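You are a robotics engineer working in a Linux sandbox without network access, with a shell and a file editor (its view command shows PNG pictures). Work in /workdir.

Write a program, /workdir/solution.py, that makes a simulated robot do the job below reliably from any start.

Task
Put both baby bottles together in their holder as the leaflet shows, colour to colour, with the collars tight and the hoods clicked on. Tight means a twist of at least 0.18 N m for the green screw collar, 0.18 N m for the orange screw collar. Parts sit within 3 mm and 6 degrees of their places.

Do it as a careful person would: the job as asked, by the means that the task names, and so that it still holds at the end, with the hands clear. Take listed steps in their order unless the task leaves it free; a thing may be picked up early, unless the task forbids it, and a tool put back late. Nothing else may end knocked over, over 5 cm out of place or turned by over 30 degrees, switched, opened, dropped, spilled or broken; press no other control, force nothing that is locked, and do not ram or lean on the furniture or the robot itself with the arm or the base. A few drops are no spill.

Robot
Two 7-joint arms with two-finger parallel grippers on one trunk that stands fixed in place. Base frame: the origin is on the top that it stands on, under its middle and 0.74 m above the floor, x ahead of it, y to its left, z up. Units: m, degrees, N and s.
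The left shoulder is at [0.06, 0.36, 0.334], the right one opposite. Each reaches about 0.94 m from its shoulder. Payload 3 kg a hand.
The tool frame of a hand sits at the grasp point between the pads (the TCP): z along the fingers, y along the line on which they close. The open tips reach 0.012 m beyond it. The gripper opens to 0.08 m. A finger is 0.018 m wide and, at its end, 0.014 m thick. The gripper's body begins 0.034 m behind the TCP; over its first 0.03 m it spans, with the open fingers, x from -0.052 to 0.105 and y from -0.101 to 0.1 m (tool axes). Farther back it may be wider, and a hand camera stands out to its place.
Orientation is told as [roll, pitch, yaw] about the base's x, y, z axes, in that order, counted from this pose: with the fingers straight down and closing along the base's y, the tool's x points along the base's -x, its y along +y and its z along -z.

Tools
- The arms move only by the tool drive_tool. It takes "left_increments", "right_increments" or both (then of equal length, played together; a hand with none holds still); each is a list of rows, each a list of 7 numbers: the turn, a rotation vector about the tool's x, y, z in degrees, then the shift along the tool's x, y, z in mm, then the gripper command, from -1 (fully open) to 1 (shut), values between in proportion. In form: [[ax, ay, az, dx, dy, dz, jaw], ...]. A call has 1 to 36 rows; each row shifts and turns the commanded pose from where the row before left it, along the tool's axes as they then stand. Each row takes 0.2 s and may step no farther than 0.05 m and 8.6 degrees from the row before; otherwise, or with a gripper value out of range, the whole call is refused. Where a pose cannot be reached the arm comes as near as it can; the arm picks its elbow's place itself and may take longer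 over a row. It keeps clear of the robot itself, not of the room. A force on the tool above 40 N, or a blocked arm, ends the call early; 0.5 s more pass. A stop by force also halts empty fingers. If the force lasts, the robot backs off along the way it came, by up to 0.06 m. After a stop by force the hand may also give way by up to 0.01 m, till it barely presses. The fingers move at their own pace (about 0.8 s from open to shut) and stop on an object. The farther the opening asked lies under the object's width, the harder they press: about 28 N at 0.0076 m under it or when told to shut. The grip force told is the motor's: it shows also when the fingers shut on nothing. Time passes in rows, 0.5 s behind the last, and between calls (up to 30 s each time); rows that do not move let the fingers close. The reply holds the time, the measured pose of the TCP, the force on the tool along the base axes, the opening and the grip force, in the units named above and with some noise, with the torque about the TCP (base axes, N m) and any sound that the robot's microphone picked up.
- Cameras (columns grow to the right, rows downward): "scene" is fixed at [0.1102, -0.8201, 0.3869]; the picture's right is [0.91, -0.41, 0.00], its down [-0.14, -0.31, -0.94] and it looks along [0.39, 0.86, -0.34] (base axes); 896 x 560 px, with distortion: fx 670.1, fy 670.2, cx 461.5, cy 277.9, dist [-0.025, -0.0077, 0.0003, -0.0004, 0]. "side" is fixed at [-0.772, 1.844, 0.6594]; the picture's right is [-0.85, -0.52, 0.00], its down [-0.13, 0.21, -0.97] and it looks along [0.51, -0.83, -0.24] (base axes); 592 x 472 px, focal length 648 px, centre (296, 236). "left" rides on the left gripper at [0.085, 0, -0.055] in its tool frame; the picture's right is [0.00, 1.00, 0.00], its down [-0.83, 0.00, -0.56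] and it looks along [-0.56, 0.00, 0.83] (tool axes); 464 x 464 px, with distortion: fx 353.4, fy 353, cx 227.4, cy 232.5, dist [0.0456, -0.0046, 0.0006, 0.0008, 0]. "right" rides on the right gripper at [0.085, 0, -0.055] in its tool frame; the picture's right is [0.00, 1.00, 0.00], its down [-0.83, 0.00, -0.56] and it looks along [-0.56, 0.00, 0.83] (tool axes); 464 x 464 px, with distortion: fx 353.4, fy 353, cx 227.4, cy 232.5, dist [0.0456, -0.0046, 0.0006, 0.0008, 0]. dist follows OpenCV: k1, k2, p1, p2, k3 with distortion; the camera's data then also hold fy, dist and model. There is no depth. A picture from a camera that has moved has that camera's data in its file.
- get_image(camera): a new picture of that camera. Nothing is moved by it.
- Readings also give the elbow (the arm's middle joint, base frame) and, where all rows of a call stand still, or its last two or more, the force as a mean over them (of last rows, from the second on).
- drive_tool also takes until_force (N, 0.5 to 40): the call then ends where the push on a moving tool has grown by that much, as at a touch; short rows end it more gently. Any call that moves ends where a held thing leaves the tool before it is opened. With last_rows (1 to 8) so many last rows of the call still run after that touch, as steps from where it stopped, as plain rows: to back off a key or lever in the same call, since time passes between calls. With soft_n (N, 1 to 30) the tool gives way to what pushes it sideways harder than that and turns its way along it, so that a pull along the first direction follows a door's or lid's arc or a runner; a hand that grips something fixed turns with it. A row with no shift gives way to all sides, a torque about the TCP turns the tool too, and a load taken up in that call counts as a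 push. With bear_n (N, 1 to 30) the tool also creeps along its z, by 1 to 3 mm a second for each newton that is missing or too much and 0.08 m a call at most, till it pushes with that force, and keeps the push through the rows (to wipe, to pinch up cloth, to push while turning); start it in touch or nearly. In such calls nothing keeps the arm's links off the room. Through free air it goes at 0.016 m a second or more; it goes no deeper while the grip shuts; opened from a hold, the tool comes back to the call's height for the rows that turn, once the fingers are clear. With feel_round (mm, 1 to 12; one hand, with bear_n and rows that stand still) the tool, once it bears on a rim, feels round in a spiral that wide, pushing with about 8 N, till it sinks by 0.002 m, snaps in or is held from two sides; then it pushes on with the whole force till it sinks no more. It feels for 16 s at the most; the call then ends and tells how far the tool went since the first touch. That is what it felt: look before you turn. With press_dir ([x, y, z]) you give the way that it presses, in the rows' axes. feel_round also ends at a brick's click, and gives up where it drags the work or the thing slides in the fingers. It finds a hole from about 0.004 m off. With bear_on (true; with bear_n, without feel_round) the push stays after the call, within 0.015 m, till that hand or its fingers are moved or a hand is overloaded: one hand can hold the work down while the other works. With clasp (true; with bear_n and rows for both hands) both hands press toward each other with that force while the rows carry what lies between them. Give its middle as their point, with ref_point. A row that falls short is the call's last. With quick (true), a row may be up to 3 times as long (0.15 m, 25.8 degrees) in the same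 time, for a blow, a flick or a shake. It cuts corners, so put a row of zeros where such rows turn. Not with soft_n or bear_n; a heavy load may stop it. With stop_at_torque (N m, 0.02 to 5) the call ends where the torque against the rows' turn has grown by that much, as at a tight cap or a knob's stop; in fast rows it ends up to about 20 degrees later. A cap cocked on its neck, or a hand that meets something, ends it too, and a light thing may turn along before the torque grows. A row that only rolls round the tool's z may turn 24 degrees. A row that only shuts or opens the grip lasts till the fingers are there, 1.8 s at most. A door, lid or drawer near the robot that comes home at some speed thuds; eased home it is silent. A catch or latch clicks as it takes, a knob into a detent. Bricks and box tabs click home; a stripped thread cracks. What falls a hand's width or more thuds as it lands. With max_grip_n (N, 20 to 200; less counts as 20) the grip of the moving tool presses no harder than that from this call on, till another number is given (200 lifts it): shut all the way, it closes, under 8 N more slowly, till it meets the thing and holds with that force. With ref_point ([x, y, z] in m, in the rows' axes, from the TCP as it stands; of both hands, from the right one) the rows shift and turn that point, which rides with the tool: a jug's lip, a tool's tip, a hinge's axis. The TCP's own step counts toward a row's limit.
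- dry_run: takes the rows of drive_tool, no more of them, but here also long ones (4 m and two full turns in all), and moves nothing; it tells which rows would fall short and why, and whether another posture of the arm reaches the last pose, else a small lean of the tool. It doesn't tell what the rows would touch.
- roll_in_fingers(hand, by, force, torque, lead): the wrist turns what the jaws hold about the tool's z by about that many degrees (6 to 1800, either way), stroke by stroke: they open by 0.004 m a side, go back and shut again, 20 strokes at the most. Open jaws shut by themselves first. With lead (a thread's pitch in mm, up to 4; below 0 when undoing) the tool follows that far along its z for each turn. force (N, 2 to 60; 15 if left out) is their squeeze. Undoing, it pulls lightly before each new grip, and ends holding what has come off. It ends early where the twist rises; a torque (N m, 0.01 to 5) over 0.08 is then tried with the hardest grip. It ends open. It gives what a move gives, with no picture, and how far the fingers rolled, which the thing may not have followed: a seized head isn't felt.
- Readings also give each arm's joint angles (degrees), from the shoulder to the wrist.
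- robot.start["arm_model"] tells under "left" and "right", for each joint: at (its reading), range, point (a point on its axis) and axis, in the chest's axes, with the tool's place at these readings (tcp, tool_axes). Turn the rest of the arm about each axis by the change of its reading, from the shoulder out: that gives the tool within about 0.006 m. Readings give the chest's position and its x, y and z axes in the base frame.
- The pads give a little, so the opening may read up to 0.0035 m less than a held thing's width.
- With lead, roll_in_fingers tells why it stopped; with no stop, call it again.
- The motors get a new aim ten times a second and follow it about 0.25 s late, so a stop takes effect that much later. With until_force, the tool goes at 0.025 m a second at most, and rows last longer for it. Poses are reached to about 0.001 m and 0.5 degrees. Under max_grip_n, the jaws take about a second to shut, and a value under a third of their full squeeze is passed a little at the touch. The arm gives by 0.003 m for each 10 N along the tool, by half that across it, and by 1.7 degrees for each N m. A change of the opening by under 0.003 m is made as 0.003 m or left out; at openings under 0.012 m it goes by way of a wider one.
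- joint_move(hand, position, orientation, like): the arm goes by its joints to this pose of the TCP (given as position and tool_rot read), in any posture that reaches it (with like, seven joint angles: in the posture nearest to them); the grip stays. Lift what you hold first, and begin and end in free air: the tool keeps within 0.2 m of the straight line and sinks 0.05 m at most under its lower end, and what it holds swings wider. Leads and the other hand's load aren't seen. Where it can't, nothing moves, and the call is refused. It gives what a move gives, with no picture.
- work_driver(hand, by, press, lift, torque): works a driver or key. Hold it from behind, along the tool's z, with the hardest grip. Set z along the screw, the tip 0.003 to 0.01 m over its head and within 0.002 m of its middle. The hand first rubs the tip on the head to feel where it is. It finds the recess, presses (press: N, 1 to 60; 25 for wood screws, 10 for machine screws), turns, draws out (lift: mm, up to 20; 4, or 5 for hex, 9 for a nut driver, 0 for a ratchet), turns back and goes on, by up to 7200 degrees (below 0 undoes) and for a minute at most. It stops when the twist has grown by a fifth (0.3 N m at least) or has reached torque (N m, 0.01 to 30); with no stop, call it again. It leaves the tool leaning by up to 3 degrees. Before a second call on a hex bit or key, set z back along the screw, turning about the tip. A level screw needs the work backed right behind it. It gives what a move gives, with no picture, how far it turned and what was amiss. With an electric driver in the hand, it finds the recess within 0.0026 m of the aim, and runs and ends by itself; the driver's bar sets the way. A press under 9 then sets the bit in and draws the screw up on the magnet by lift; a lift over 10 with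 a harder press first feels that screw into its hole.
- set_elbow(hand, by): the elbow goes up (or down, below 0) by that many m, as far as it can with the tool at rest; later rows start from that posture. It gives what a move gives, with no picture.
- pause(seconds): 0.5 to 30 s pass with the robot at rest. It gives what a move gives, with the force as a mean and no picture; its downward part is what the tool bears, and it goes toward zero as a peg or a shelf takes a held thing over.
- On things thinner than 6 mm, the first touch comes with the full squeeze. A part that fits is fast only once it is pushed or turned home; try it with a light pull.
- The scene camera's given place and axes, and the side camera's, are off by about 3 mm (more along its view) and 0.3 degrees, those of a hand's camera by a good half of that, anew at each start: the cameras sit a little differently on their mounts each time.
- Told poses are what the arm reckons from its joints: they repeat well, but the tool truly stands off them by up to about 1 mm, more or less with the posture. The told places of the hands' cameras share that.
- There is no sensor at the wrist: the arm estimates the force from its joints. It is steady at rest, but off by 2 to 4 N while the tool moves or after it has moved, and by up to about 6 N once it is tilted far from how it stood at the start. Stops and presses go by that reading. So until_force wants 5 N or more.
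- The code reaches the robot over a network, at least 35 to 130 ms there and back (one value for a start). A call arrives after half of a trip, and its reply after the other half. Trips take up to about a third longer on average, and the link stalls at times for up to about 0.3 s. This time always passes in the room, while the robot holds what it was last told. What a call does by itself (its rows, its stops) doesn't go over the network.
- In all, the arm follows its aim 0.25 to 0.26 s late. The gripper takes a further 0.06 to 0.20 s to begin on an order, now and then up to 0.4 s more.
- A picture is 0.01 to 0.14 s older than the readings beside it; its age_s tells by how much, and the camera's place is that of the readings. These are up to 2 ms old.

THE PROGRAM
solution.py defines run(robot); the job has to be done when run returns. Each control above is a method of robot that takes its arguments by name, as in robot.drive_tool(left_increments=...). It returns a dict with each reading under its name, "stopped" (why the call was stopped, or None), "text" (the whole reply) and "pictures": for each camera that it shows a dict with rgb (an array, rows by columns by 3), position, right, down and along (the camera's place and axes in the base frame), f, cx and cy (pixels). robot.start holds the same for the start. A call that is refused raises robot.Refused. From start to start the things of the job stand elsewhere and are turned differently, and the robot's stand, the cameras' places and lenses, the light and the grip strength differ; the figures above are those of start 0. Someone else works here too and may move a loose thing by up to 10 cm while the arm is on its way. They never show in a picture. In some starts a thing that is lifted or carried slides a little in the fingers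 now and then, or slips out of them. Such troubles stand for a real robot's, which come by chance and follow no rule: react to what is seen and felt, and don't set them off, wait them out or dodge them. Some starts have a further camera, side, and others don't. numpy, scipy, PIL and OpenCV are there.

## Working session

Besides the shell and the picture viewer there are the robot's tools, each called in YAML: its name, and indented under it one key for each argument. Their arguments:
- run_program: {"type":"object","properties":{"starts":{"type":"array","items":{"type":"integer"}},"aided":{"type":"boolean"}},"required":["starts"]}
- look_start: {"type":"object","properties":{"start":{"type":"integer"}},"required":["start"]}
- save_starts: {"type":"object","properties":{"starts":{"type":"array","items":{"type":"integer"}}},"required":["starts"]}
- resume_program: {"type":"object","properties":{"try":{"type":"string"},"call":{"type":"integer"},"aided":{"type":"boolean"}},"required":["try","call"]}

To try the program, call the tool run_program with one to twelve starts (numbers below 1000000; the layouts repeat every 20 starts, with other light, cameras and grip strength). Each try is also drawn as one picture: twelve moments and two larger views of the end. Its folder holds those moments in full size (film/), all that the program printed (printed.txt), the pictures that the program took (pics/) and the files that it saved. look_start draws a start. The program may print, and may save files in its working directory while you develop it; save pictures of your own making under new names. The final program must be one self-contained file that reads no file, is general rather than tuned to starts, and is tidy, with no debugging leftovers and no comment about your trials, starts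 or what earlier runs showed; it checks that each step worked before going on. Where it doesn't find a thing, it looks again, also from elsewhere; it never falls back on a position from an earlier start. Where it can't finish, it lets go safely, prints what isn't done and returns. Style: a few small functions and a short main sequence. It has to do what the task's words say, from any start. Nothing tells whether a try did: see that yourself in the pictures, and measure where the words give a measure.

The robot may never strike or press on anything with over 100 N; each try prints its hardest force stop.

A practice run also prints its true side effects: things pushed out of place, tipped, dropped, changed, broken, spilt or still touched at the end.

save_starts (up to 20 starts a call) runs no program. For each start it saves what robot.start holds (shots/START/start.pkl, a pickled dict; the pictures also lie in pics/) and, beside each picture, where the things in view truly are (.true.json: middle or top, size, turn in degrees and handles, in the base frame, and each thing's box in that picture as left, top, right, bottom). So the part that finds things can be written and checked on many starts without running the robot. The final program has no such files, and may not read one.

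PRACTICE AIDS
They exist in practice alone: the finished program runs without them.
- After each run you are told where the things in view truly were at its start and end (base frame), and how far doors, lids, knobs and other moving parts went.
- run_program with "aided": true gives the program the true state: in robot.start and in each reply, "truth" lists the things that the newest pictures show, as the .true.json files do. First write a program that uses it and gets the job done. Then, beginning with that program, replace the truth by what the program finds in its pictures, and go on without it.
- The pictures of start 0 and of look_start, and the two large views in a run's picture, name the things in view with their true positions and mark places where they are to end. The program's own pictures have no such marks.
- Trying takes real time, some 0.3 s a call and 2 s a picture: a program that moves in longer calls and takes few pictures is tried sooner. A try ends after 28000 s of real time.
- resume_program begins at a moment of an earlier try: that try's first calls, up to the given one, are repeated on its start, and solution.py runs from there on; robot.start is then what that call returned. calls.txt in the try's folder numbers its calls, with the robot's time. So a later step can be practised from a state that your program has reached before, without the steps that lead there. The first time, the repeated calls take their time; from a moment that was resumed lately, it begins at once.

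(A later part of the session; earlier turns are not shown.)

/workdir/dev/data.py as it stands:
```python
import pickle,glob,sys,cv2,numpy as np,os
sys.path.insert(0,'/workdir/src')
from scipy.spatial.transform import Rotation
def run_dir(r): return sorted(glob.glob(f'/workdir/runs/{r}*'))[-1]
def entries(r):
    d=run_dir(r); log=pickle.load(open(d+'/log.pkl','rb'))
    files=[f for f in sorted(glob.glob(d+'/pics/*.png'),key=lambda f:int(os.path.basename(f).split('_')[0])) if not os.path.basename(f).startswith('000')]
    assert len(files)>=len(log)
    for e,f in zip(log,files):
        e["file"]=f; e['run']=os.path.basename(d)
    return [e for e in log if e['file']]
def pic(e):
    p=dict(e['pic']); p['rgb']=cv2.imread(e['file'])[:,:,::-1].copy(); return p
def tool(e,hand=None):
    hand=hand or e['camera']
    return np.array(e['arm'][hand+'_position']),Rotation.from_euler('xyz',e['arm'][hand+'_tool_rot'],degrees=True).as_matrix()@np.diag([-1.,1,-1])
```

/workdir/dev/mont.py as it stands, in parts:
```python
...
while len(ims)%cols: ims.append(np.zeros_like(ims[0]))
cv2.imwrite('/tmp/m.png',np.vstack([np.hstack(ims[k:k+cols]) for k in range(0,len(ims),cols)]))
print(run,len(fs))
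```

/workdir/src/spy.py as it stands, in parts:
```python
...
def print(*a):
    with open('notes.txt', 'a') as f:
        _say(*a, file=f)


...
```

```bash
cd /workdir; grep -v tray runs/022_start8/notes.txt | tail -6 | cut -c1-200; tail -30 runs/022_start8/calls.txt | awk '{print $4}' | uniq -c; grep "stop:" runs/022_start6/notes.txt | grep -v "changed by" | cut -c1-150; grep -v tray runs/022_start6/notes.txt | awk '$1>=183 && $1<=200' | cut -c1-150;  grep -v tray runs/022_start4/notes.txt | awk '$1>=262 && $1<=280' | cut -c1-150; grep -v tray runs/022_start0/notes.txt | grep -E "moved" | cut -c1-150 | head -5; cd dev; python3 - <<'E'
from data import *
for r in ('022_start8','022_start7'):
  for e in entries(r):
    if e['label'][0] in ('hover','screwed'): print(e['call'],e['label'],e['arm'][e['camera']+'_joint angles']) if e['camera']=='left' else 0
E
```

```text
385 t602 stroke 16 w 0.0459 off [ 0.6 -0.2  0.2] [-1.3 -0.7 -0.3] T 0.50  H 0.11 -0.18 F [-1.2  1.4 -1.4] [-7.9 -3.8  6. ] None (0.125, 132.0, 2)
387 t608 stroke 17 w 0.0461 off [ 2.   0.6 -0.9] [ 0.6  0.9 -1.4] T 0.61  H 0.21 -0.25 F [-1.6  1.2 -0.4] [-3.2  1.5  0.6] None (0.125, 130.0, 1)
406 t634 gripped ('green', 'hood') w 0.0506 F 0.0 yaw 31 lean 0
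TROUBLE no clear way for the hand
green [('bottle', 2, 0.0, 0), ('tube', 3, 0.0, 0), ('ring', 2, 0.3, 0), ('teat', 87, -130.0, 98), ('collar', 2, -2.5, 0), ('hood', 478, -123.0, 0)]
orange [('bottle', 1, 0.0, 0), ('tube', 1, 0.0, 0), ('ring', 1, 0.3, 0), ('teat', 1, 0.0, 0), ('collar', 1, 0.5, 0), ('hood', 444, -123.0, 0)]
      1 drive_tool
      1 get_image
      3 drive_tool
      1 get_image
      2 drive_tool
     21 dry_run
      1 get_image
434   stop: stopped in row 11 (right hand): the force on the tool passed its limit at 40 N (the readin
187   moved ('orange', 'teat') [0.309, -0.18, 0.023] -> [0.321, -0.186, 0.023] tilt 0 hand at 0.067
189   moved ('orange', 'teat') [0.323, -0.188, 0.023] -> [0.369, -0.211, 0.023] tilt 0 hand at 0.069
200 t252 gripped ('orange', 'teat') w 0.0208 F 16.1 yaw -4 lean 0
268   moved ('orange', 'collar') [0.296, -0.308, 0.017] -> [0.312, -0.254, 0.017] tilt 0 hand at 0.035
280 t339 gripped ('orange', 'collar') w 0.0509 F 30.4 yaw 23 lean 0
157   moved ('orange', 'bottle') [0.345, 0.13, 0.067] -> [0.348, 0.129, 0.069] tilt 5 hand at 0.073
157   moved ('orange', 'tube') [0.346, 0.13, 0.089] -> [0.351, 0.128, 0.09] tilt 6 hand at 0.051
157   moved ('orange', 'ring') [0.346, 0.13, 0.132] -> [0.354, 0.126, 0.131] tilt 6 hand at 0.008
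158   moved ('orange', 'bottle') [0.348, 0.129, 0.069] -> [0.344, 0.131, 0.067] tilt 0 hand at 0.112
158   moved ('orange', 'tube') [0.351, 0.128, 0.09] -> [0.343, 0.132, 0.089] tilt 0 hand at 0.091
29 ('hover', ('green', 'bottle')) [-10.4, -9.1, -10.7, 158.0, -3.2, 30.8, 12.1]
76 ('hover', ('green', 'tube')) [-0.2, -12.1, -9.1, 163.9, -4.0, 28.0, 2.9]
121 ('hover', ('green', 'ring')) [3.8, -0.1, 1.6, 166.2, -0.6, 13.9, 30.9]
166 ('hover', ('green', 'teat')) [12.6, -4.8, -2.2, 167.9, -16.4, 46.0, -9.5]
176 ('hover', ('green', 'teat')) [12.0, -4.9, -1.5, 168.0, -16.7, 46.2, -8.9]
187 ('hover', ('green', 'teat')) [10.7, -4.2, -1.8, 167.0, -11.3, 46.7, -6.2]
229 ('hover', ('green', 'collar')) [4.4, -6.4, -10.1, 170.3, -43.4, 40.9, -20.5]
396 ('screwed', ('orange', 'collar')) [17.9, -23.8, 20.5, 150.2, 10.4, 52.5, -8.0]
400 ('hover', ('green', 'hood')) [7.3, -11.2, -48.8, 173.6, -31.3, 15.9, 20.4]
29 ('hover', ('green', 'bottle')) [4.8, -25.7, -8.9, 173.5, -6.7, 32.2, 34.6]
76 ('hover', ('green', 'tube')) [63.4, -35.0, -62.4, 168.9, -51.0, 41.3, 34.5]
120 ('hover', ('green', 'ring')) [111.8, -18.7, -97.1, 163.3, -53.2, 23.1, 26.5]
163 ('hover', ('green', 'teat')) [121.7, -26.0, -91.0, 162.5, -33.9, 55.9, 25.8]
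210 ('hover', ('green', 'collar')) [93.8, -28.1, -80.1, 169.8, -44.7, 58.8, 19.1]
316 ('screwed', ('green', 'collar')) [18.2, -43.2, 46.4, 155.2, 34.1, 62.3, -27.3]
374 ('hover', ('green', 'hood')) [-123.4, 31.9, 103.4, 171.8, -39.9, 58.6, 28.6]
377 ('hover', ('green', 'hood')) [-103.3, 29.6, 105.8, 172.2, -37.2, 57.4, 26.8]
380 ('hover', ('green', 'hood')) [-101.5, 29.2, 105.8, 172.0, -36.7, 57.1, 26.7]
```

```bash
cd /workdir/dev; cat > show.py <<'E'
from data import *
def montage(ims,cols,sc=1,path='/tmp/m.png'):
    ims=[cv2.resize(i,None,fx=sc,fy=sc,interpolation=cv2.INTER_AREA if sc<1 else cv2.INTER_CUBIC) for i in ims]
    h=max(i.shape[0] for i in ims); w=max(i.shape[1] for i in ims)
    ims=[cv2.copyMakeBorder(i,0,h-i.shape[0],0,w-i.shape[1],0) for i in ims]
    while len(ims)%cols: ims.append(np.zeros_like(ims[0]))
    cv2.imwrite(path,np.vstack([np.hstack(ims[k:k+cols]) for k in range(0,len(ims),cols)]))
def flip(im,text=''):
    im=im[::-1,::-1].copy(); cv2.putText(im,text,(3,20),0,0.7,(0,0,255),2); return im
E
python3 - <<'E'
from show import *
E=entries('022_start6')
sel=[e for e in E if e['label'][0] in('tray','middle','calib')][1:5]
for tag in ('low','peek','after'):
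    for k in ('bottle','tube','ring','teat','collar','hood'):
        sel.append([e for e in E if e['label'][0]==tag and e['label'][1]==('orange' if tag!='low' or k in('bottle','collar') else 'green',k)][-1])
sel=sel[4:]+sel[:4]+[e for e in E if e['label'][0] in('screw',)][:1]+[e for e in E if e['label'][0] in('clicked',)][:1]
montage([flip(cv2.imread(e['file']),str(e['label'][0])) for e in sel],6,0.58)
E
```

```text
(no output)
```

View /tmp/m.png

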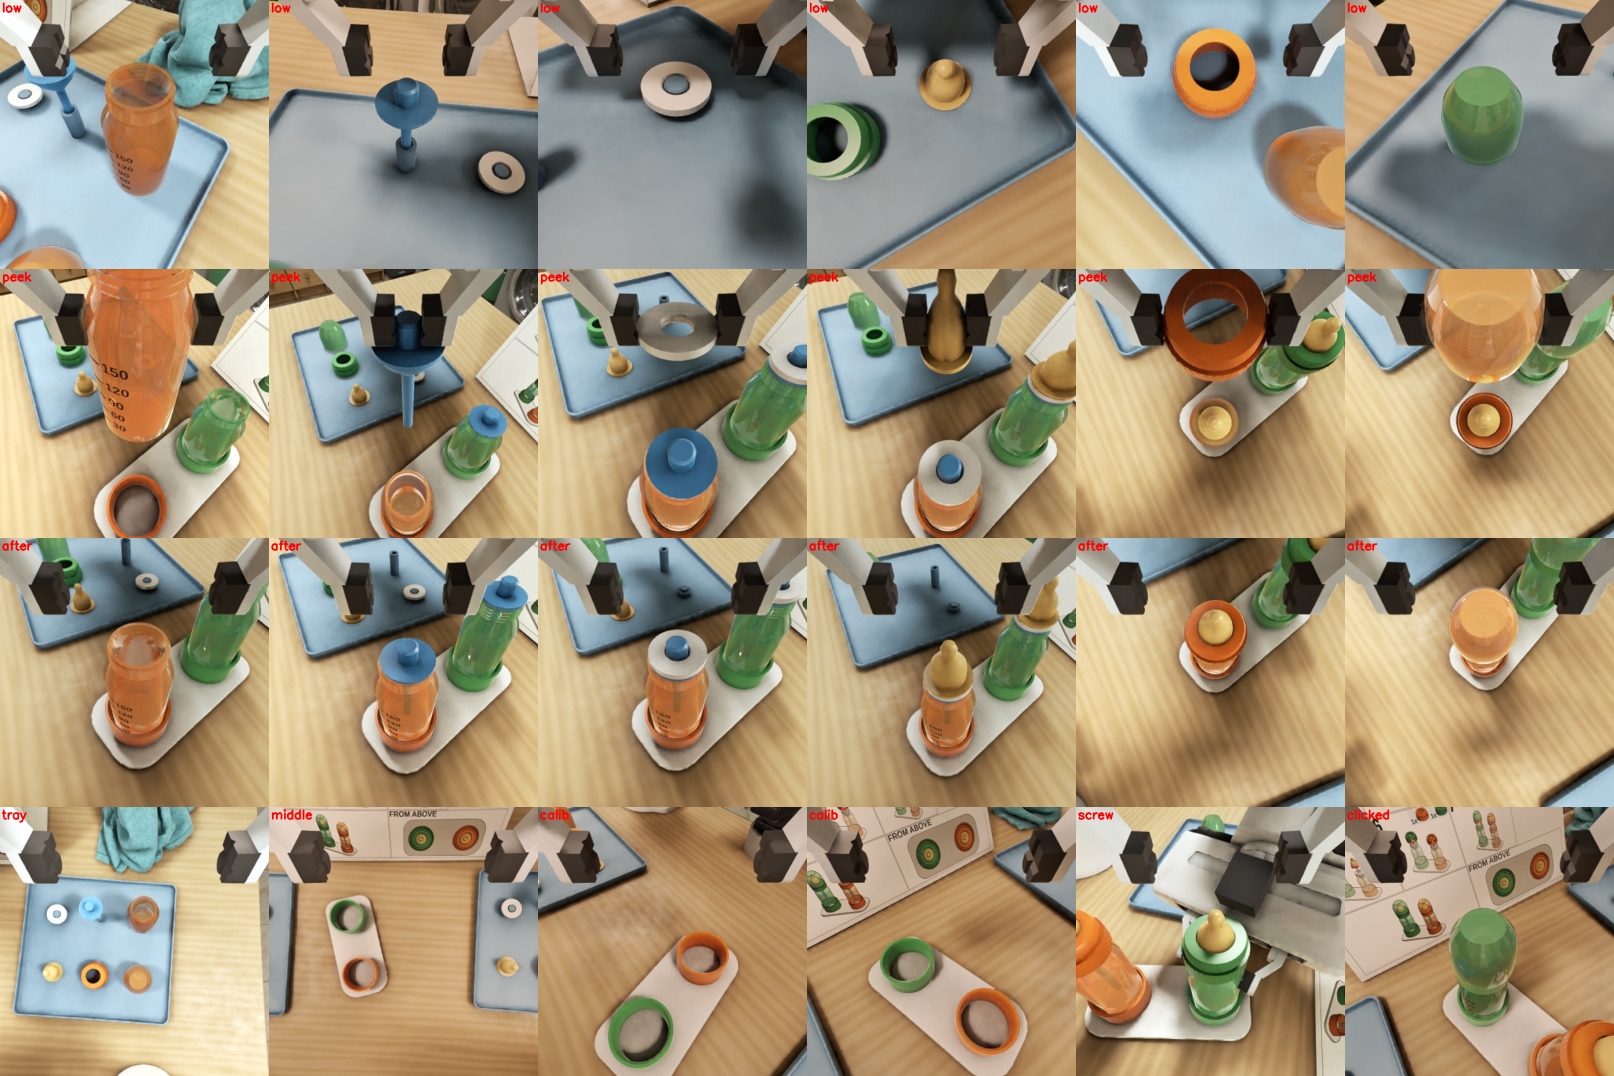

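```bash
cd /workdir; ls; cat src/a_body.py
```

```text
dev
pics
runs
shots
solution.py
src
start0
"""Puts two vented baby bottles together in their holder, in the leaflet's order."""
from collections import namedtuple

import cv2
import numpy as np
from scipy.optimize import least_squares
from scipy.spatial.transform import Rotation

UP = np.array([0.0, 0.0, 1.0])
CAMERA_AT = np.array([0.085, 0.0, -0.055])
CAMERA_ALONG = np.array([-0.56, 0.0, 0.83])
FULL_OPENING = 0.08
TRAVEL_HEIGHT = 0.23

# A pose of the tool: its place, its turn about the vertical, and how far its back leans ahead.
Pose = namedtuple('Pose', 'place yaw lean')


class Trouble(Exception):
    """A step that could not be done."""


def axes_of(yaw, lean):
    return Rotation.from_euler('yz', [lean, yaw], degrees=True).as_matrix() @ np.diag([-1.0, 1.0, -1.0])


def at(xy, z):
    return np.array([xy[0], xy[1], z])


def shifted(pose, by):
    return pose._replace(place=pose.place + by)


def raised(pose, z):
    return pose._replace(place=at(pose.place, z))


def heading(degrees):
    return np.array([np.cos(np.radians(degrees)), np.sin(np.radians(degrees)), 0.0])


def bearing(vector):
    return float(np.degrees(np.arctan2(vector[1], vector[0])))


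def apart(a, b):
    return float(np.hypot(a[0] - b[0], a[1] - b[1]))


def view_pose(target, distance, yaw, lean):
    """The pose in which the hand's camera has the target in the middle of its picture."""
    return Pose(target - axes_of(yaw, lean) @ (CAMERA_AT + CAMERA_ALONG * distance), yaw, lean)


# ---------------------------------------------------------------- the arms

class Arm:
    def __init__(self, robot, name):
        self.robot, self.name, self.reply = robot, name, robot.start
        self.side = 1 if name == 'left' else -1
        self.shoulder = np.array(robot.start['chest position']) + robot.start['arm_model'][name]['point'][0]
        self.yaw, self.jaw = 0.0, -1.0

    def read(self, what):
        return np.array(self.reply[f'{self.name}_{what}'])

    @property
    def place(self):
        return self.read('position')

    @property
    def axes(self):
        return Rotation.from_euler('xyz', self.read('tool_rot'), degrees=True).as_matrix() @ axes_of(0, 0)

    @property
    def pose(self):
        across = self.axes[:, 1]
        yaw = self.yaw + (bearing(across) - 90 - self.yaw + 180) % 360 - 180
        lean = np.degrees(np.arctan2(-self.axes[:, 2] @ heading(yaw), -self.axes[2, 2]))
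        return Pose(self.place, yaw, float(lean))

    def rows(self, way, step, turn):
        rows, last, place, axes = [], self.pose, self.place, self.axes
        for goal in way:
            swing = np.hypot(goal.yaw - last.yaw, goal.lean - last.lean)
            count = int(max(np.linalg.norm(goal.place - last.place) / step, swing / turn)) + 1
            for share in np.arange(1, count + 1) / count:
                there = Pose(*(a + share * (b - a) for a, b in zip(last, goal)))
                turned = axes_of(there.yaw, there.lean)
                spin = Rotation.from_matrix(axes.T @ turned).as_rotvec(degrees=True)
                rows.append([*map(float, spin), *map(float, axes.T @ (there.place - place) * 1000), self.jaw])
                place, axes = there.place, turned
            last = goal
        return rows

    def drive(self, rows, **options):
        """Plays the rows; true if nothing stopped them."""
        for first in range(0, len(rows), 20):
            self.reply = self.robot.drive_tool(**{f'{self.name}_increments': rows[first:first + 20]}, **options)
            self.yaw = self.pose.yaw
            if self.reply['stopped']:
                return False
        return True

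    def move(self, *way, step=0.048, turn=8.2, **options):
        return self.drive(self.rows(way, step, turn) + [[0, 0, 0, 0, 0, 0, self.jaw]] * (not options), **options)

    def settle(self, pose):
        for _ in range(3):
            if not self.move(pose, step=0.015):
                return False
            if np.linalg.norm(self.place - pose.place) < 0.0004:
                break
        return np.linalg.norm(self.place - pose.place) < 0.002

    def reaches(self, *way):
        for step, turn in ((0.05, 10), (0.1, 20), (0.2, 45)):
            rows = self.rows(way, step, turn)
            if len(rows) <= 36:
                break
        return 'every row is in reach' in self.robot.dry_run(**{f'{self.name}_increments': rows})['text']

    def grip(self, width, **options):
        self.jaw = float(np.clip(1 - 2 * width / FULL_OPENING, -1, 1))
        self.drive([[0, 0, 0, 0, 0, 0, self.jaw]], **options)
        return float(self.read('width'))

    def over(self, goal, height):
        """The way up to that height, across and down to the goal."""
        here = self.pose
        top = max(height, min(here.place[2], goal.place[2]))
        return [raised(here, max(top, here.place[2])), raised(goal, max(top, goal.place[2])), goal]

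    def natural_yaw(self, xy):
        return bearing(at(xy, 0) - self.shoulder)


# ---------------------------------------------------------------- keeping the hand clear

def block(xs, ys, backs, spacing=0.012):
    """Points on a box in the tool's axes; backs are distances behind the grasp point."""
    grid = [np.linspace(a, b, int(abs(b - a) / spacing) + 2) for a, b in (xs, ys, backs)]
    return np.stack(np.meshgrid(*grid), -1).reshape(-1, 3) * [1, 1, -1]


def drum(radius, backs):
    turns, back = np.meshgrid(np.linspace(0, 2 * np.pi, 24, endpoint=False), np.arange(*backs, 0.02))
    return np.stack([radius * np.cos(turns), radius * np.sin(turns), -back], -1).reshape(-1, 3)


HAND_BODY = np.vstack([
    block((-0.021, 0.021), (-0.102, 0.102), (0.034, 0.1)),
    block((-0.052, -0.03), (-0.03, 0.03), (0.046, 0.08)),
    block((0.078, 0.11), (-0.014, 0.014), (0.052, 0.082)),
    block((0.03, 0.08), (-0.008, 0.008), (0.07, 0.095)),
    drum(0.05, (0.1, 0.125)), drum(0.09, (0.125, 0.29))])


def hand_points(pose, opening):
    half = opening / 2
    finger = np.vstack([block((-0.009, 0.009), (half, half + 0.015), (-0.012, 0.004), 0.005),
                        block((-0.011, 0.011), (half, half + 0.021), (0.004, 0.018), 0.007),
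                        block((-0.011, 0.011), (half, half + 0.028), (0.018, 0.034), 0.008)])
    return pose.place + np.vstack([finger, finger * [1, -1, 1], HAND_BODY]) @ axes_of(pose.yaw, pose.lean).T


def clearance(pose, opening, posts):
    """The least gap between the hand and upright posts, given as rows of x, y, radius and top."""
    points, posts = hand_points(pose, opening), np.array(posts)
    posts = posts[np.hypot(*(posts[:, :2] - pose.place[:2]).T) < 0.4]
    beside = np.hypot(points[:, :1] - posts[:, 0], points[:, 1:2] - posts[:, 1]) - posts[:, 2]
    return float(np.maximum(beside, points[:, 2:] - posts[:, 3]).min(initial=1.0))
```

```bash
cd /workdir; cat src/c_job0.py; cat src/spy.py; cat src/aided0.py
```

```text
# ---------------------------------------------------------------- the parts

# outline: radius and height above the foot (mm); grasp: height of the grasp point above the foot;
# opening, squeeze, width: the jaws before, as asked and as found on the part; rest: the foot's height when let go.
Kind = namedtuple('Kind', 'outline grasp opening squeeze width rest')
KINDS = {
    'bottle': Kind([(26, 0), (26, 88), (18, 102), (18, 116)], 0.086, 0.072, 0.0, 0.051, 0.009),
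    'tube': Kind([(4, 0), (4, 68.5), (15.7, 82.5), (19, 88.5), (19, 90.5), (6.75, 90.5), (6.75, 104)], 0.1045, 0.036, 0.0, 0.013, 0.037),
    'ring': Kind([(19, 0), (19, 4.5)], 0.0095, 0.056, 0.0, 0.0373, 0.1305),
    'teat': Kind([(19, 0), (19, 2), (13.5, 2), (13.5, 16), (5.5, 28), (5.5, 35), (2, 38)], 0.018, 0.05, 0.0, 0.0195, 0.136),
    'collar': Kind([(26, 0), (26, 15), (24, 15), (22.5, 25)], 0.021, 0.07, 0.0, 0.051, 0.1195),
    'hood': Kind([(27, 0), (27, 24), (24, 37), (16.5, 49)], 0.024, 0.072, 0.051, 0.0537, 0.1285),
}
SEATS = {'bottle': 0.009, 'tube': 0.037, 'ring': 0.1275, 'teat': 0.132, 'collar': 0.112, 'hood': 0.1275}
COLOURS = {'green': 'left', 'orange': 'right'}


def posts_of(kind, foot):
    return [(foot[0], foot[1], r / 1000, foot[2] + h / 1000) for r, h in KINDS[kind].outline]


class Job:
    def __init__(self, robot):
        self.robot = robot
        self.arms = {name: Arm(robot, name) for name in ('left', 'right')}
        self.loose, self.fitted, self.cups, self.fixtures = {}, {c: [] for c in COLOURS}, {}, [(0, 0, 0.06, 1.0)]

    def other(self, arm):
        return self.arms['left' if arm.name == 'right' else 'right']

    def posts(self, but_part=None, but_stack=None):
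        posts = list(self.fixtures)
        for (colour, kind), foot in self.loose.items():
            if (colour, kind) != but_part:
                posts += posts_of(kind, foot)
        for colour, xy in self.cups.items():
            if colour != but_stack:
                posts.append((*xy, 0.031, 0.038))
                for kind in self.fitted[colour]:
                    posts += posts_of(kind, at(xy, SEATS[kind]))
        return posts

    def top(self, colour):
        return max([0.038] + [SEATS[k] + KINDS[k].outline[-1][1] / 1000 for k in self.fitted[colour]])


def park(arm):
    goal = Pose(np.array([0.36, arm.side * 0.48, 0.3]), 0.0, 20.0)
    if apart(arm.place, goal.place) > 0.02:
        arm.move(*arm.over(goal, TRAVEL_HEIGHT))


def best_pose(arm, place, leans, opening, posts, way, wanted=0.015):
    """The pose at that place, nearest to the arm's natural one, that is clear and in reach."""
    natural, options = arm.natural_yaw(place), []
    for lean in leans:
        for turn in range(-100, 101, 10):
            pose = Pose(place, natural + turn, lean)
            if apart(place - axes_of(pose.yaw, lean)[:, 2] * 0.19, arm.shoulder) > 0.262:
                gap = clearance(pose, opening, posts)
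                options.append((abs(turn) / 100 + lean / 50 + 300 * max(0, wanted - gap), gap, pose))
    for _, gap, pose in sorted(options, key=lambda option: option[0])[:25]:
        if gap > 0.001 and arm.reaches(*way(pose)):
            return pose
    raise Trouble('no clear way for the hand')


def fetch(job, arm, part):
    kind = KINDS[part[1]]
    height = kind.outline[-1][1] / 1000
    for attempt in range(6):
        foot = job.loose[part]
        hover = lambda pose: raised(pose, max(foot[2] + height + 0.045, 0.09))
        pose = best_pose(arm, foot + UP * kind.grasp, (0, 30, 45), kind.opening, job.posts(part),
                         lambda pose: arm.over(hover(pose), 0.18) + [pose])
        arm.jaw = 1 - kind.opening / 0.04
        arm.move(*arm.over(hover(pose), 0.18 if attempt == 0 else 0))
        job.loose[part] = see_part(job, arm, part, 'hover')
        if apart(foot, job.loose[part]) > 0.004:
            continue
        foot = job.loose[part]
        arm.settle(pose._replace(place=foot + UP * (height + 0.022)))
        job.loose[part] = see_part(job, arm, part, 'low')
        if apart(foot, job.loose[part]) > 0.002:
            continue
        foot = job.loose[part]
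        pose = pose._replace(place=foot + UP * kind.grasp)
        if not arm.move(pose, step=0.01, until_force=10):
            note('grasp descent stopped', arm.place, pose)
            arm.move(hover(pose))
            continue
        width = arm.grip(kind.squeeze, max_grip_n=20 if part[1] == 'teat' else 200)
        note('gripped', part, 'w', width, 'F', arm.read('grip_force'), 'yaw', round(pose.yaw), 'lean', pose.lean)
        if abs(width - kind.width) < 0.004:
            del job.loose[part]
            return
        arm.grip(kind.opening)
        arm.move(hover(pose))
    raise Trouble('cannot pick up')


def mount(job, arm, part):
    colour, name = part
    kind, lean = KINDS[name], round(arm.pose.lean / 15) * 15
    foot = max(job.top(colour) + 0.03, max(map(job.top, COLOURS)) + 0.015, 0.11)
    peek = lambda pose: shifted(raised(pose, foot + kind.grasp), heading(pose.yaw) * 0.05)
    pose = best_pose(arm, at(job.cups[colour], kind.rest + kind.grasp), [lean], kind.opening, job.posts(but_stack=colour),
                     lambda pose: arm.over(peek(pose), 0) + [raised(pose, foot + kind.grasp), pose])
    here = arm.pose
    ok = arm.move(shifted(here, UP * 0.05), step=0.015)
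    see_held(job, arm, part, 'lifted')
    ok = ok and arm.move(raised(here, peek(pose).place[2]), peek(pose), step=0.025)
    if not ok:
        note('carry stopped', arm.reply['stopped'])
        debug_drop(job, arm)
        raise Trouble('dropped')
    offset = see_held(job, arm, part, 'peek')
    job.cups[colour] = see_stack(job, arm, colour)
    aim = lambda z: pose._replace(place=at(job.cups[colour], z) - offset)
    ok = arm.move(aim(foot), step=0.02) and arm.settle(aim(job.top(colour) + 0.006))
    if not ok:
        note('align stopped', arm.reply['stopped'], arm.place, offset)
        debug_drop(job, arm)
        raise Trouble('dropped')
    arm.move(aim(kind.rest - 0.0005), step=0.005, until_force=9)
    note('placed', part, 'high by', round((arm.place[2] + offset[2] - kind.rest) * 1000, 1), 'yaw', round(pose.yaw), arm.read('ft_force'), str(arm.reply['stopped'])[:40])
    arm.grip(kind.opening)
    job.fitted[colour].append(name)
    arm.move(raised(arm.pose, job.top(colour) + 0.04), step=0.02)
    job.cups[colour] = see_stack(job, arm, colour, 'after')


def plan_hold(job, colour):
    xy, posts, options = job.cups[colour], job.posts(but_stack=colour), []
    for arm in job.arms.values():
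        for turn in range(65, 181, 5):
            yaw = -arm.side * turn
            pose = Pose(at(xy, 0.09) - axes_of(yaw, -65)[:, 2] * 0.007, yaw, -65)
            back = shifted(pose, -heading(yaw) * 0.02)
            gap = min(clearance(pose, 0.075, posts), clearance(back, 0.075, posts))
            if gap > 0.002:
                options.append((abs(turn - 105) / 20000 - min(gap, 0.02), arm, [Pose(at(xy, 0.28), yaw, 0), raised(back, 0.27), back, pose]))
    for _, arm, way in sorted(options, key=lambda option: option[0]):
        if arm.reaches(*way):
            return arm, way
    raise Trouble('no hold')


def screw(job, colour):
    for arm in job.arms.values():
        park(arm)
    holder, way = plan_hold(job, colour)
    turner = job.other(holder)
    holder.jaw = 1 - 0.075 / 0.04
    holder.move(*way[:2])
    holder.move(shifted(way[2], UP * 0.1))
    ok = holder.move(way[2], step=0.01, until_force=12) and holder.move(way[3], step=0.005, until_force=12)
    note('hold', holder.name, way[3].yaw, ok, holder.grip(0), holder.read('joint angles'))
    middle = way[3].yaw + 180 * holder.side
    turner.jaw = 1 - 0.06 / 0.04
    turner.move(*turner.over(Pose(at(job.cups[colour], 0.21), middle + 30, 0), 0.26))
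    xy = see_stack(job, turner, colour, 'screw')
    start = Pose(at(xy, 0.141), middle + 30, 0)
    turner.settle(raised(start, 0.185))
    ok = turner.move(start, step=0.005, until_force=12)
    note('turner', ok, turner.place)
    wide = turner.jaw
    for stroke in range(24):
        p0, idle = turner.place, turner.reply[holder.name + '_torque'][2]
        f0 = turner.read('ft_force')
        turner.drive([[0, 0, 0, 0, 0, 0, 1]] + [[0, 0, 15, 0, 0, 0.2, 1]] * 4, max_grip_n=28)
        stopped, width = turner.reply['stopped'], turner.read('width')
        t1, h1 = turner.read('torque')[2], turner.reply[holder.name + '_torque'][2]
        note('stroke', stroke, 'w', width, 'off', np.round((p0 - start.place) * 1000, 1), np.round((turner.place - start.place) * 1000, 1), 'T %.2f  H %.2f %.2f' % (t1, idle, h1), 'F', f0, turner.read('ft_force'), str(stopped)[:30], debug_collar(turner, colour))
        if idle - h1 > 0.3 and width < 0.049:
            break
        turner.jaw = wide
        turner.drive([[0, 0, 0, 0, 0, 0, wide]] + turner.rows([start], 0.01, 8.2))
    turner.grip(0.064, max_grip_n=200)
    turner.move(raised(turner.pose, 0.22), step=0.02)
    park(turner)
    holder.grip(0.075)
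    holder.move(way[2], step=0.01)
    holder.move(way[1], step=0.03)
    holder.move(way[0])
    holder.move(Pose(way[0].place, holder.natural_yaw(xy), 0))
    job.cups[colour] = see_stack(job, holder, colour, 'screwed')
    park(holder)


def click(job, arm, colour):
    xy = job.cups[colour]
    pose = best_pose(arm, at(xy, 0.187), [0], 0, job.posts(but_stack=colour), lambda pose: [raised(pose, 0.23), pose])
    arm.jaw = 1
    arm.move(raised(pose, 0.23))
    arm.settle(raised(pose, 0.197))
    arm.move(raised(pose, 0.177), step=0.002, until_force=30)
    note('push', arm.place[2], arm.read('ft_force')[2], arm.reply.get('heard'))
    arm.move(raised(pose, 0.23))
    arm.grip(0.08)
    see_stack(job, arm, colour, 'clicked')


def run(robot):
    robot = Spy(robot)
    job = Job(robot)
    SCREW = True
    try:
        survey(job)
        for name in KINDS:
            for colour, hand in COLOURS.items():
                arm = job.arms[hand]
                fetch(job, arm, (colour, name))
                mount(job, arm, (colour, name))
                if name == 'hood' and SCREW:
                    click(job, arm, colour)
                park(arm)
            if name == 'collar' and SCREW:
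                for colour in COLOURS:
                    screw(job, colour)
            elif name == 'collar':
                KINDS['hood'] = KINDS['hood']._replace(rest=0.136)
    except Trouble as trouble:
        print('TROUBLE', trouble)
    finally:
        robot.close()

# ================================================================ practice only
import pickle as _pickle, time as _time
NAMES = {'bottle': 'baby bottle', 'tube': 'vent tube', 'ring': 'vent ring', 'teat': 'bottle teat', 'collar': 'screw collar', 'hood': 'teat hood'}
_SPY = []
_say = print


def print(*a):
    with open('notes.txt', 'a') as f:
        _say(*a, file=f)


def note(*what):
    spy = _SPY[0]
    print('%d t%.0f' % (spy.calls, spy.t), *[np.round(w, 4) if isinstance(w, np.ndarray) else w for w in what])


def _kind(t):
    n = t['name']
    for k, v in NAMES.items():
        if n.endswith(v):
            return k
    return 'holder' if 'holder' in n else n.split()[0] + 'tray' if 'bottle tray' in n else None


class Spy:
    def __init__(self, robot):
        self._r, self.start, self.Refused = robot, robot.start, robot.Refused
        self.calls, self.t, self.last, self.log, self.label, self.known, self.rel = 0, 0, robot.start, [], None, {}, {}
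        self.wall, self.quiet = [], ()
        _SPY[:] = [self]
        self.track(robot.start)

    def __getattr__(self, name):
        def call(**kw):
            w0 = _time.time()
            r = getattr(self._r, name)(**kw)
            self.wall.append((name, w0, _time.time() - w0, r.get('t', self.t) - self.t))
            self.calls += 1
            if 'left_position' in r:
                self.last, self.t = r, r['t']
            if r.get('stopped') and 'torque' not in r['stopped'][:60]:
                print('%d   stop:' % self.calls, r['stopped'][:90])
            if r.get('heard'):
                print('%d   heard:' % self.calls, r['heard'])
            self.track(r)
            if name == 'get_image':
                pic = r['pictures'][kw['camera']]
                self.log.append(dict(call=self.calls, label=self.label, camera=kw['camera'], pic={k: v for k, v in pic.items() if k != 'rgb'},
                                     truth={k: dict(v) for k, v in self.known.items()}, seen=list(self.seen),
                                     arm={k: v for k, v in self.last.items() if k.startswith(('left', 'right'))}))
            return r
        return call

    def track(self, r):
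        self.seen = []
        for t in r.get('truth', []):
            k = _kind(t)
            if k is None:
                if 'leaflet' in t['name']:
                    self.known['leaflet'] = t
                continue
            if k in NAMES:
                colour = t['name'].split()[0]
                if colour not in COLOURS:
                    olds = [(np.linalg.norm(np.subtract(self.known[c, k]['centre'], t['centre'])), c) for c in COLOURS if (c, k) in self.known]
                    colour = 'green' if t['centre'][1] > 0.03 else 'orange'
                    if len(olds) == 2 or (olds and (colour, k) in self.known):
                        colour = min(olds)[1]
                        for c, hand in COLOURS.items():
                            if self.rel.get(hand, (None,))[0] == (c, k) and np.linalg.norm(np.subtract(self.last[hand + '_position'], t['centre'])) < 0.08:
                                colour = c
                key = (colour, k)
            else:
                key = k
            old = self.known.get(key)
            self.known[key] = t
            self.seen.append(key)
            held = None
            for hand in ('left', 'right'):
                p = np.array(self.last[hand + '_position'])
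                if k in NAMES and self.last[hand + '_grip_force'] > 3 and self.last[hand + '_width'] > 0.003 and apart(p, t['centre']) < 0.02 and abs(p[2] - t['centre'][2]) < 0.07 and (self.rel.get(hand, (key,))[0] == key):
                    held = hand
                    A = Rotation.from_euler('xyz', self.last[hand + '_tool_rot'], degrees=True).as_matrix() @ axes_of(0, 0)
                    rel = A.T @ (np.array(t['centre']) - p) * 1000
                    was = self.rel.get(hand)
                    if was is None or np.linalg.norm(rel - was[1]) > 1.6 or abs(t['tilt'] - was[2]) > 2:
                        if was is not None:
                            print('%d   SLID' % self.calls, key, np.round(rel - was[1], 1), 'tilt', t['tilt'], 'z', p[2])
                        self.rel[hand] = (key, rel, t['tilt'])
            if not held and old and k not in self.quiet and (np.linalg.norm(np.subtract(old['centre'], t['centre'])) > 0.004 or abs(old['tilt'] - t['tilt']) > 3):
                near = min(np.linalg.norm(np.subtract(self.last[h + '_position'], old['centre'])) for h in ('left', 'right'))
                print('%d   moved' % self.calls, key, old['centre'], '->', t['centre'], 'tilt', t['tilt'], 'hand at %.3f' % near)
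        for hand in ('left', 'right'):
            if self.last[hand + '_grip_force'] < 3:
                self.rel.pop(hand, None)

    def close(self):
        _pickle.dump(self.log, open('log.pkl', 'wb'))
        _pickle.dump(self.wall, open('wall.pkl', 'wb'))
        if self.known:
            self.get_image(camera='scene')
            for c in COLOURS:
                cup = true_cup(c)
                print(c, [(k, round(apart(self.known[c, k]['centre'], cup) * 1000), round(float(true_foot((c, k))[2] - SEATS[k]) * 1000, 1), self.known[c, k]['tilt']) for k in NAMES if (c, k) in self.known])


def true_foot(part):
    t = _SPY[0].known[part]
    return at(t['centre'], t['centre'][2] - KINDS[part[1]].outline[-1][1] / 2000)


def true_cup(colour):
    h = _SPY[0].known['holder']
    return (np.array(h['centre']) + heading(h['yaw']) * (0.055 if colour == 'orange' else -0.055))[:2]


def debug_drop(job, arm):
    job.robot.label = ('drop',)
    job.robot.get_image(camera=arm.name)
    job.robot.pause(seconds=2)
    job.robot.get_image(camera='scene')
    job.robot.get_image(camera=arm.name)


def debug_collar(arm, colour):
    k = _SPY[0].known
    if (colour, 'collar') not in k:
        return ''
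    return k[colour, 'collar']['centre'][2], (k[colour, 'collar']['yaw'] - k[colour, 'bottle']['yaw']) % 360, k[colour, 'collar']['tilt']


def snap(job, arm, *label):
    job.robot.label = label
    job.robot.get_image(camera=arm.name)


def see_part(job, arm, part, tag):
    snap(job, arm, tag, part)
    return true_foot(part)


def see_held(job, arm, part, tag):
    snap(job, arm, tag, part)
    return true_foot(part) - arm.place


def see_stack(job, arm, colour, tag=None):
    if tag:
        snap(job, arm, tag, (colour, job.fitted[colour][-1]))
    if not job.fitted[colour]:
        return true_cup(colour)
    return true_foot((colour, 'bottle'))[:2]


def survey(job):
    for arm in job.arms.values():
        arm.move(raised(arm.pose, max(arm.place[2], 0.31)))
        arm.move(*arm.over(view_pose(np.array([0.37, arm.side * 0.35, 0]), 0.42, 0, 30), 0.31))
        snap(job, arm, 'tray')
    for arm in job.arms.values():
        park(job.other(arm))
        arm.move(view_pose(np.array([0.36, 0.02, 0]), 0.42, 0, 30))
        snap(job, arm, 'middle')
        h = at(job.robot.known['holder']['centre'], 0.038)
        for turn in (-90, 0, 90):
            arm.move(Pose(at(h, 0.2), arm.natural_yaw(h) + turn, 0))
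            snap(job, arm, 'calib')
        park(arm)
    k = job.robot.known
    for c in COLOURS:
        job.cups[c] = true_cup(c)
        for name in KINDS:
            job.loose[c, name] = true_foot((c, name))
        job.fixtures += [(*job.loose[c, 'tube'][:2], 0.009, 0.044), (*job.loose[c, 'ring'][:2], 0.007, 0.0175)]
    lx, ly = k['leaflet']['centre'][:2]
    job.fixtures += [(lx - 0.1 + 0.72 * z + 0.02, ly + dy, 0.02, z + 0.02) for dy in np.arange(-0.2, 0.21, 0.02) for z in np.arange(0, 0.26, 0.02)]
```

```bash
cd /workdir; cat dev/data.py dev/show.py dev/vis.py; ls dev; ls runs 2>/dev/null | tail -30
```

```text
import pickle,glob,sys,cv2,numpy as np,os
sys.path.insert(0,'/workdir/src')
from scipy.spatial.transform import Rotation
def run_dir(r): return sorted(glob.glob(f'/workdir/runs/{r}*'))[-1]
def entries(r):
    d=run_dir(r); log=pickle.load(open(d+'/log.pkl','rb'))
    files=[f for f in sorted(glob.glob(d+'/pics/*.png'),key=lambda f:int(os.path.basename(f).split('_')[0])) if not os.path.basename(f).startswith('000')]
    assert len(files)>=len(log)
    for e,f in zip(log,files):
        e["file"]=f; e['run']=os.path.basename(d)
    return [e for e in log if e['file']]
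def pic(e):
    p=dict(e['pic']); p['rgb']=cv2.imread(e['file'])[:,:,::-1].copy(); return p
def tool(e,hand=None):
    hand=hand or e['camera']
    return np.array(e['arm'][hand+'_position']),Rotation.from_euler('xyz',e['arm'][hand+'_tool_rot'],degrees=True).as_matrix()@np.diag([-1.,1,-1])
from data import *
def montage(ims,cols,sc=1,path='/tmp/m.png'):
    ims=[cv2.resize(i,None,fx=sc,fy=sc,interpolation=cv2.INTER_AREA if sc<1 else cv2.INTER_CUBIC) for i in ims]
    h=max(i.shape[0] for i in ims); w=max(i.shape[1] for i in ims)
    ims=[cv2.copyMakeBorder(i,0,h-i.shape[0],0,w-i.shape[1],0) for i in ims]
    while len(ims)%cols: ims.append(np.zeros_like(ims[0]))
    cv2.imwrite(path,np.vstack([np.hstack(ims[k:k+cols]) for k in range(0,len(ims),cols)]))
def flip(im,text=''):
    im=im[::-1,::-1].copy(); cv2.putText(im,text,(3,20),0,0.7,(0,0,255),2); return im
import numpy as np, cv2, json, glob
def load(path):
    c=json.load(open(path[:-4]+'.json')); c['rgb']=cv2.imread(path)[:,:,::-1].copy()
    return c
def project(c,P):
    P=np.asarray(P,float); d=P-np.array(c['position'])
    z=d@np.array(c['along']); x=d@np.array(c['right'])/z; y=d@np.array(c['down'])/z
    k1,k2,p1,p2,k3=c.get('dist',[0]*5); r2=x*x+y*y; g=1+k1*r2+k2*r2**2+k3*r2**3
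    xd=x*g+2*p1*x*y+p2*(r2+2*x*x); yd=y*g+p1*(r2+2*y*y)+2*p2*x*y
    return np.stack([c['f']*xd+c['cx'],c.get('fy',c['f'])*yd+c['cy']],-1)
def rectify(c,xy,z0,z1,half,s=8):
    d=np.array(xy)-np.array(c['position'][:2]); d/=np.linalg.norm(d); u=np.array([d[1],-d[0]])
    U,Z=np.meshgrid(np.arange(-half,half,1/s),np.arange(z1,z0,-1/s))
    P=np.stack([xy[0]+U*u[0]/1000,xy[1]+U*u[1]/1000,Z/1000],-1)
    uv=project(c,P).astype(np.float32)
    im=cv2.remap(c['rgb'],uv[...,0],uv[...,1],cv2.INTER_CUBIC)[:,:,::-1].copy()
    for z in range(z0,z1,5):
        y=int((z1-z)*s); cv2.line(im,(0,y),(30,y),(0,0,255),1); cv2.putText(im,str(z),(0,y-2),0,0.4,(0,0,255),1)
        for x in range(-half//5*5,half,5): cv2.circle(im,(int((x+half)*s),y),1,(0,0,255) if x%10==0 else (255,255,255),-1)
    return im
def topview(c,xy,z,half,s=8):
    X,Y=np.meshgrid(np.arange(-half,half,1/s),np.arange(-half,half,1/s))
    P=np.stack([xy[0]-Y/1000,xy[1]-X/1000,np.full_like(X,z)],-1)
    uv=project(c,P).astype(np.float32)
    im=cv2.remap(c['rgb'],uv[...,0],uv[...,1],cv2.INTER_CUBIC)[:,:,::-1].copy()
    for y in range(-half//5*5,half,5):
        for x in range(-half//5*5,half,5): cv2.circle(im,(int((x+half)*s),int((y+half)*s)),1 if (x,y)!=(0,0) else 3,(0,0,255) if x%10==0 and y%10==0 else (255,255,255),-1)
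    return im
def hcat(ims):
    h=max(i.shape[0] for i in ims)
    return np.hstack([cv2.copyMakeBorder(i,0,h-i.shape[0],0,4,0) for i in ims])
def vcat(ims):
    w=max(i.shape[1] for i in ims)
    return np.vstack([cv2.copyMakeBorder(i,0,4,0,w-i.shape[1],0) for i in ims])
data.py
e1.py
e10.py
e11.py
e11b.py
e11c.py
e12.py
e2.py
e3.py
e4.py
e5.py
e6.py
e7.py
e8.py
e9.py
ik.py
ik2.py
kit.py
mk.sh
mont.py
show.py
vis.py
005_start0
006_start0
007_start0
008_start0
009_start0
010_start0
011_start0
012_start0
013_start0
014_start0
015_start0
016_start0
017_start0
018_start0
019_start0
020_start1
021_start2
021_start3
021_start4
021_start5
022_start0
022_start10
022_start11
022_start12
022_start2
022_start4
022_start6
022_start7
022_start8
022_start9
```

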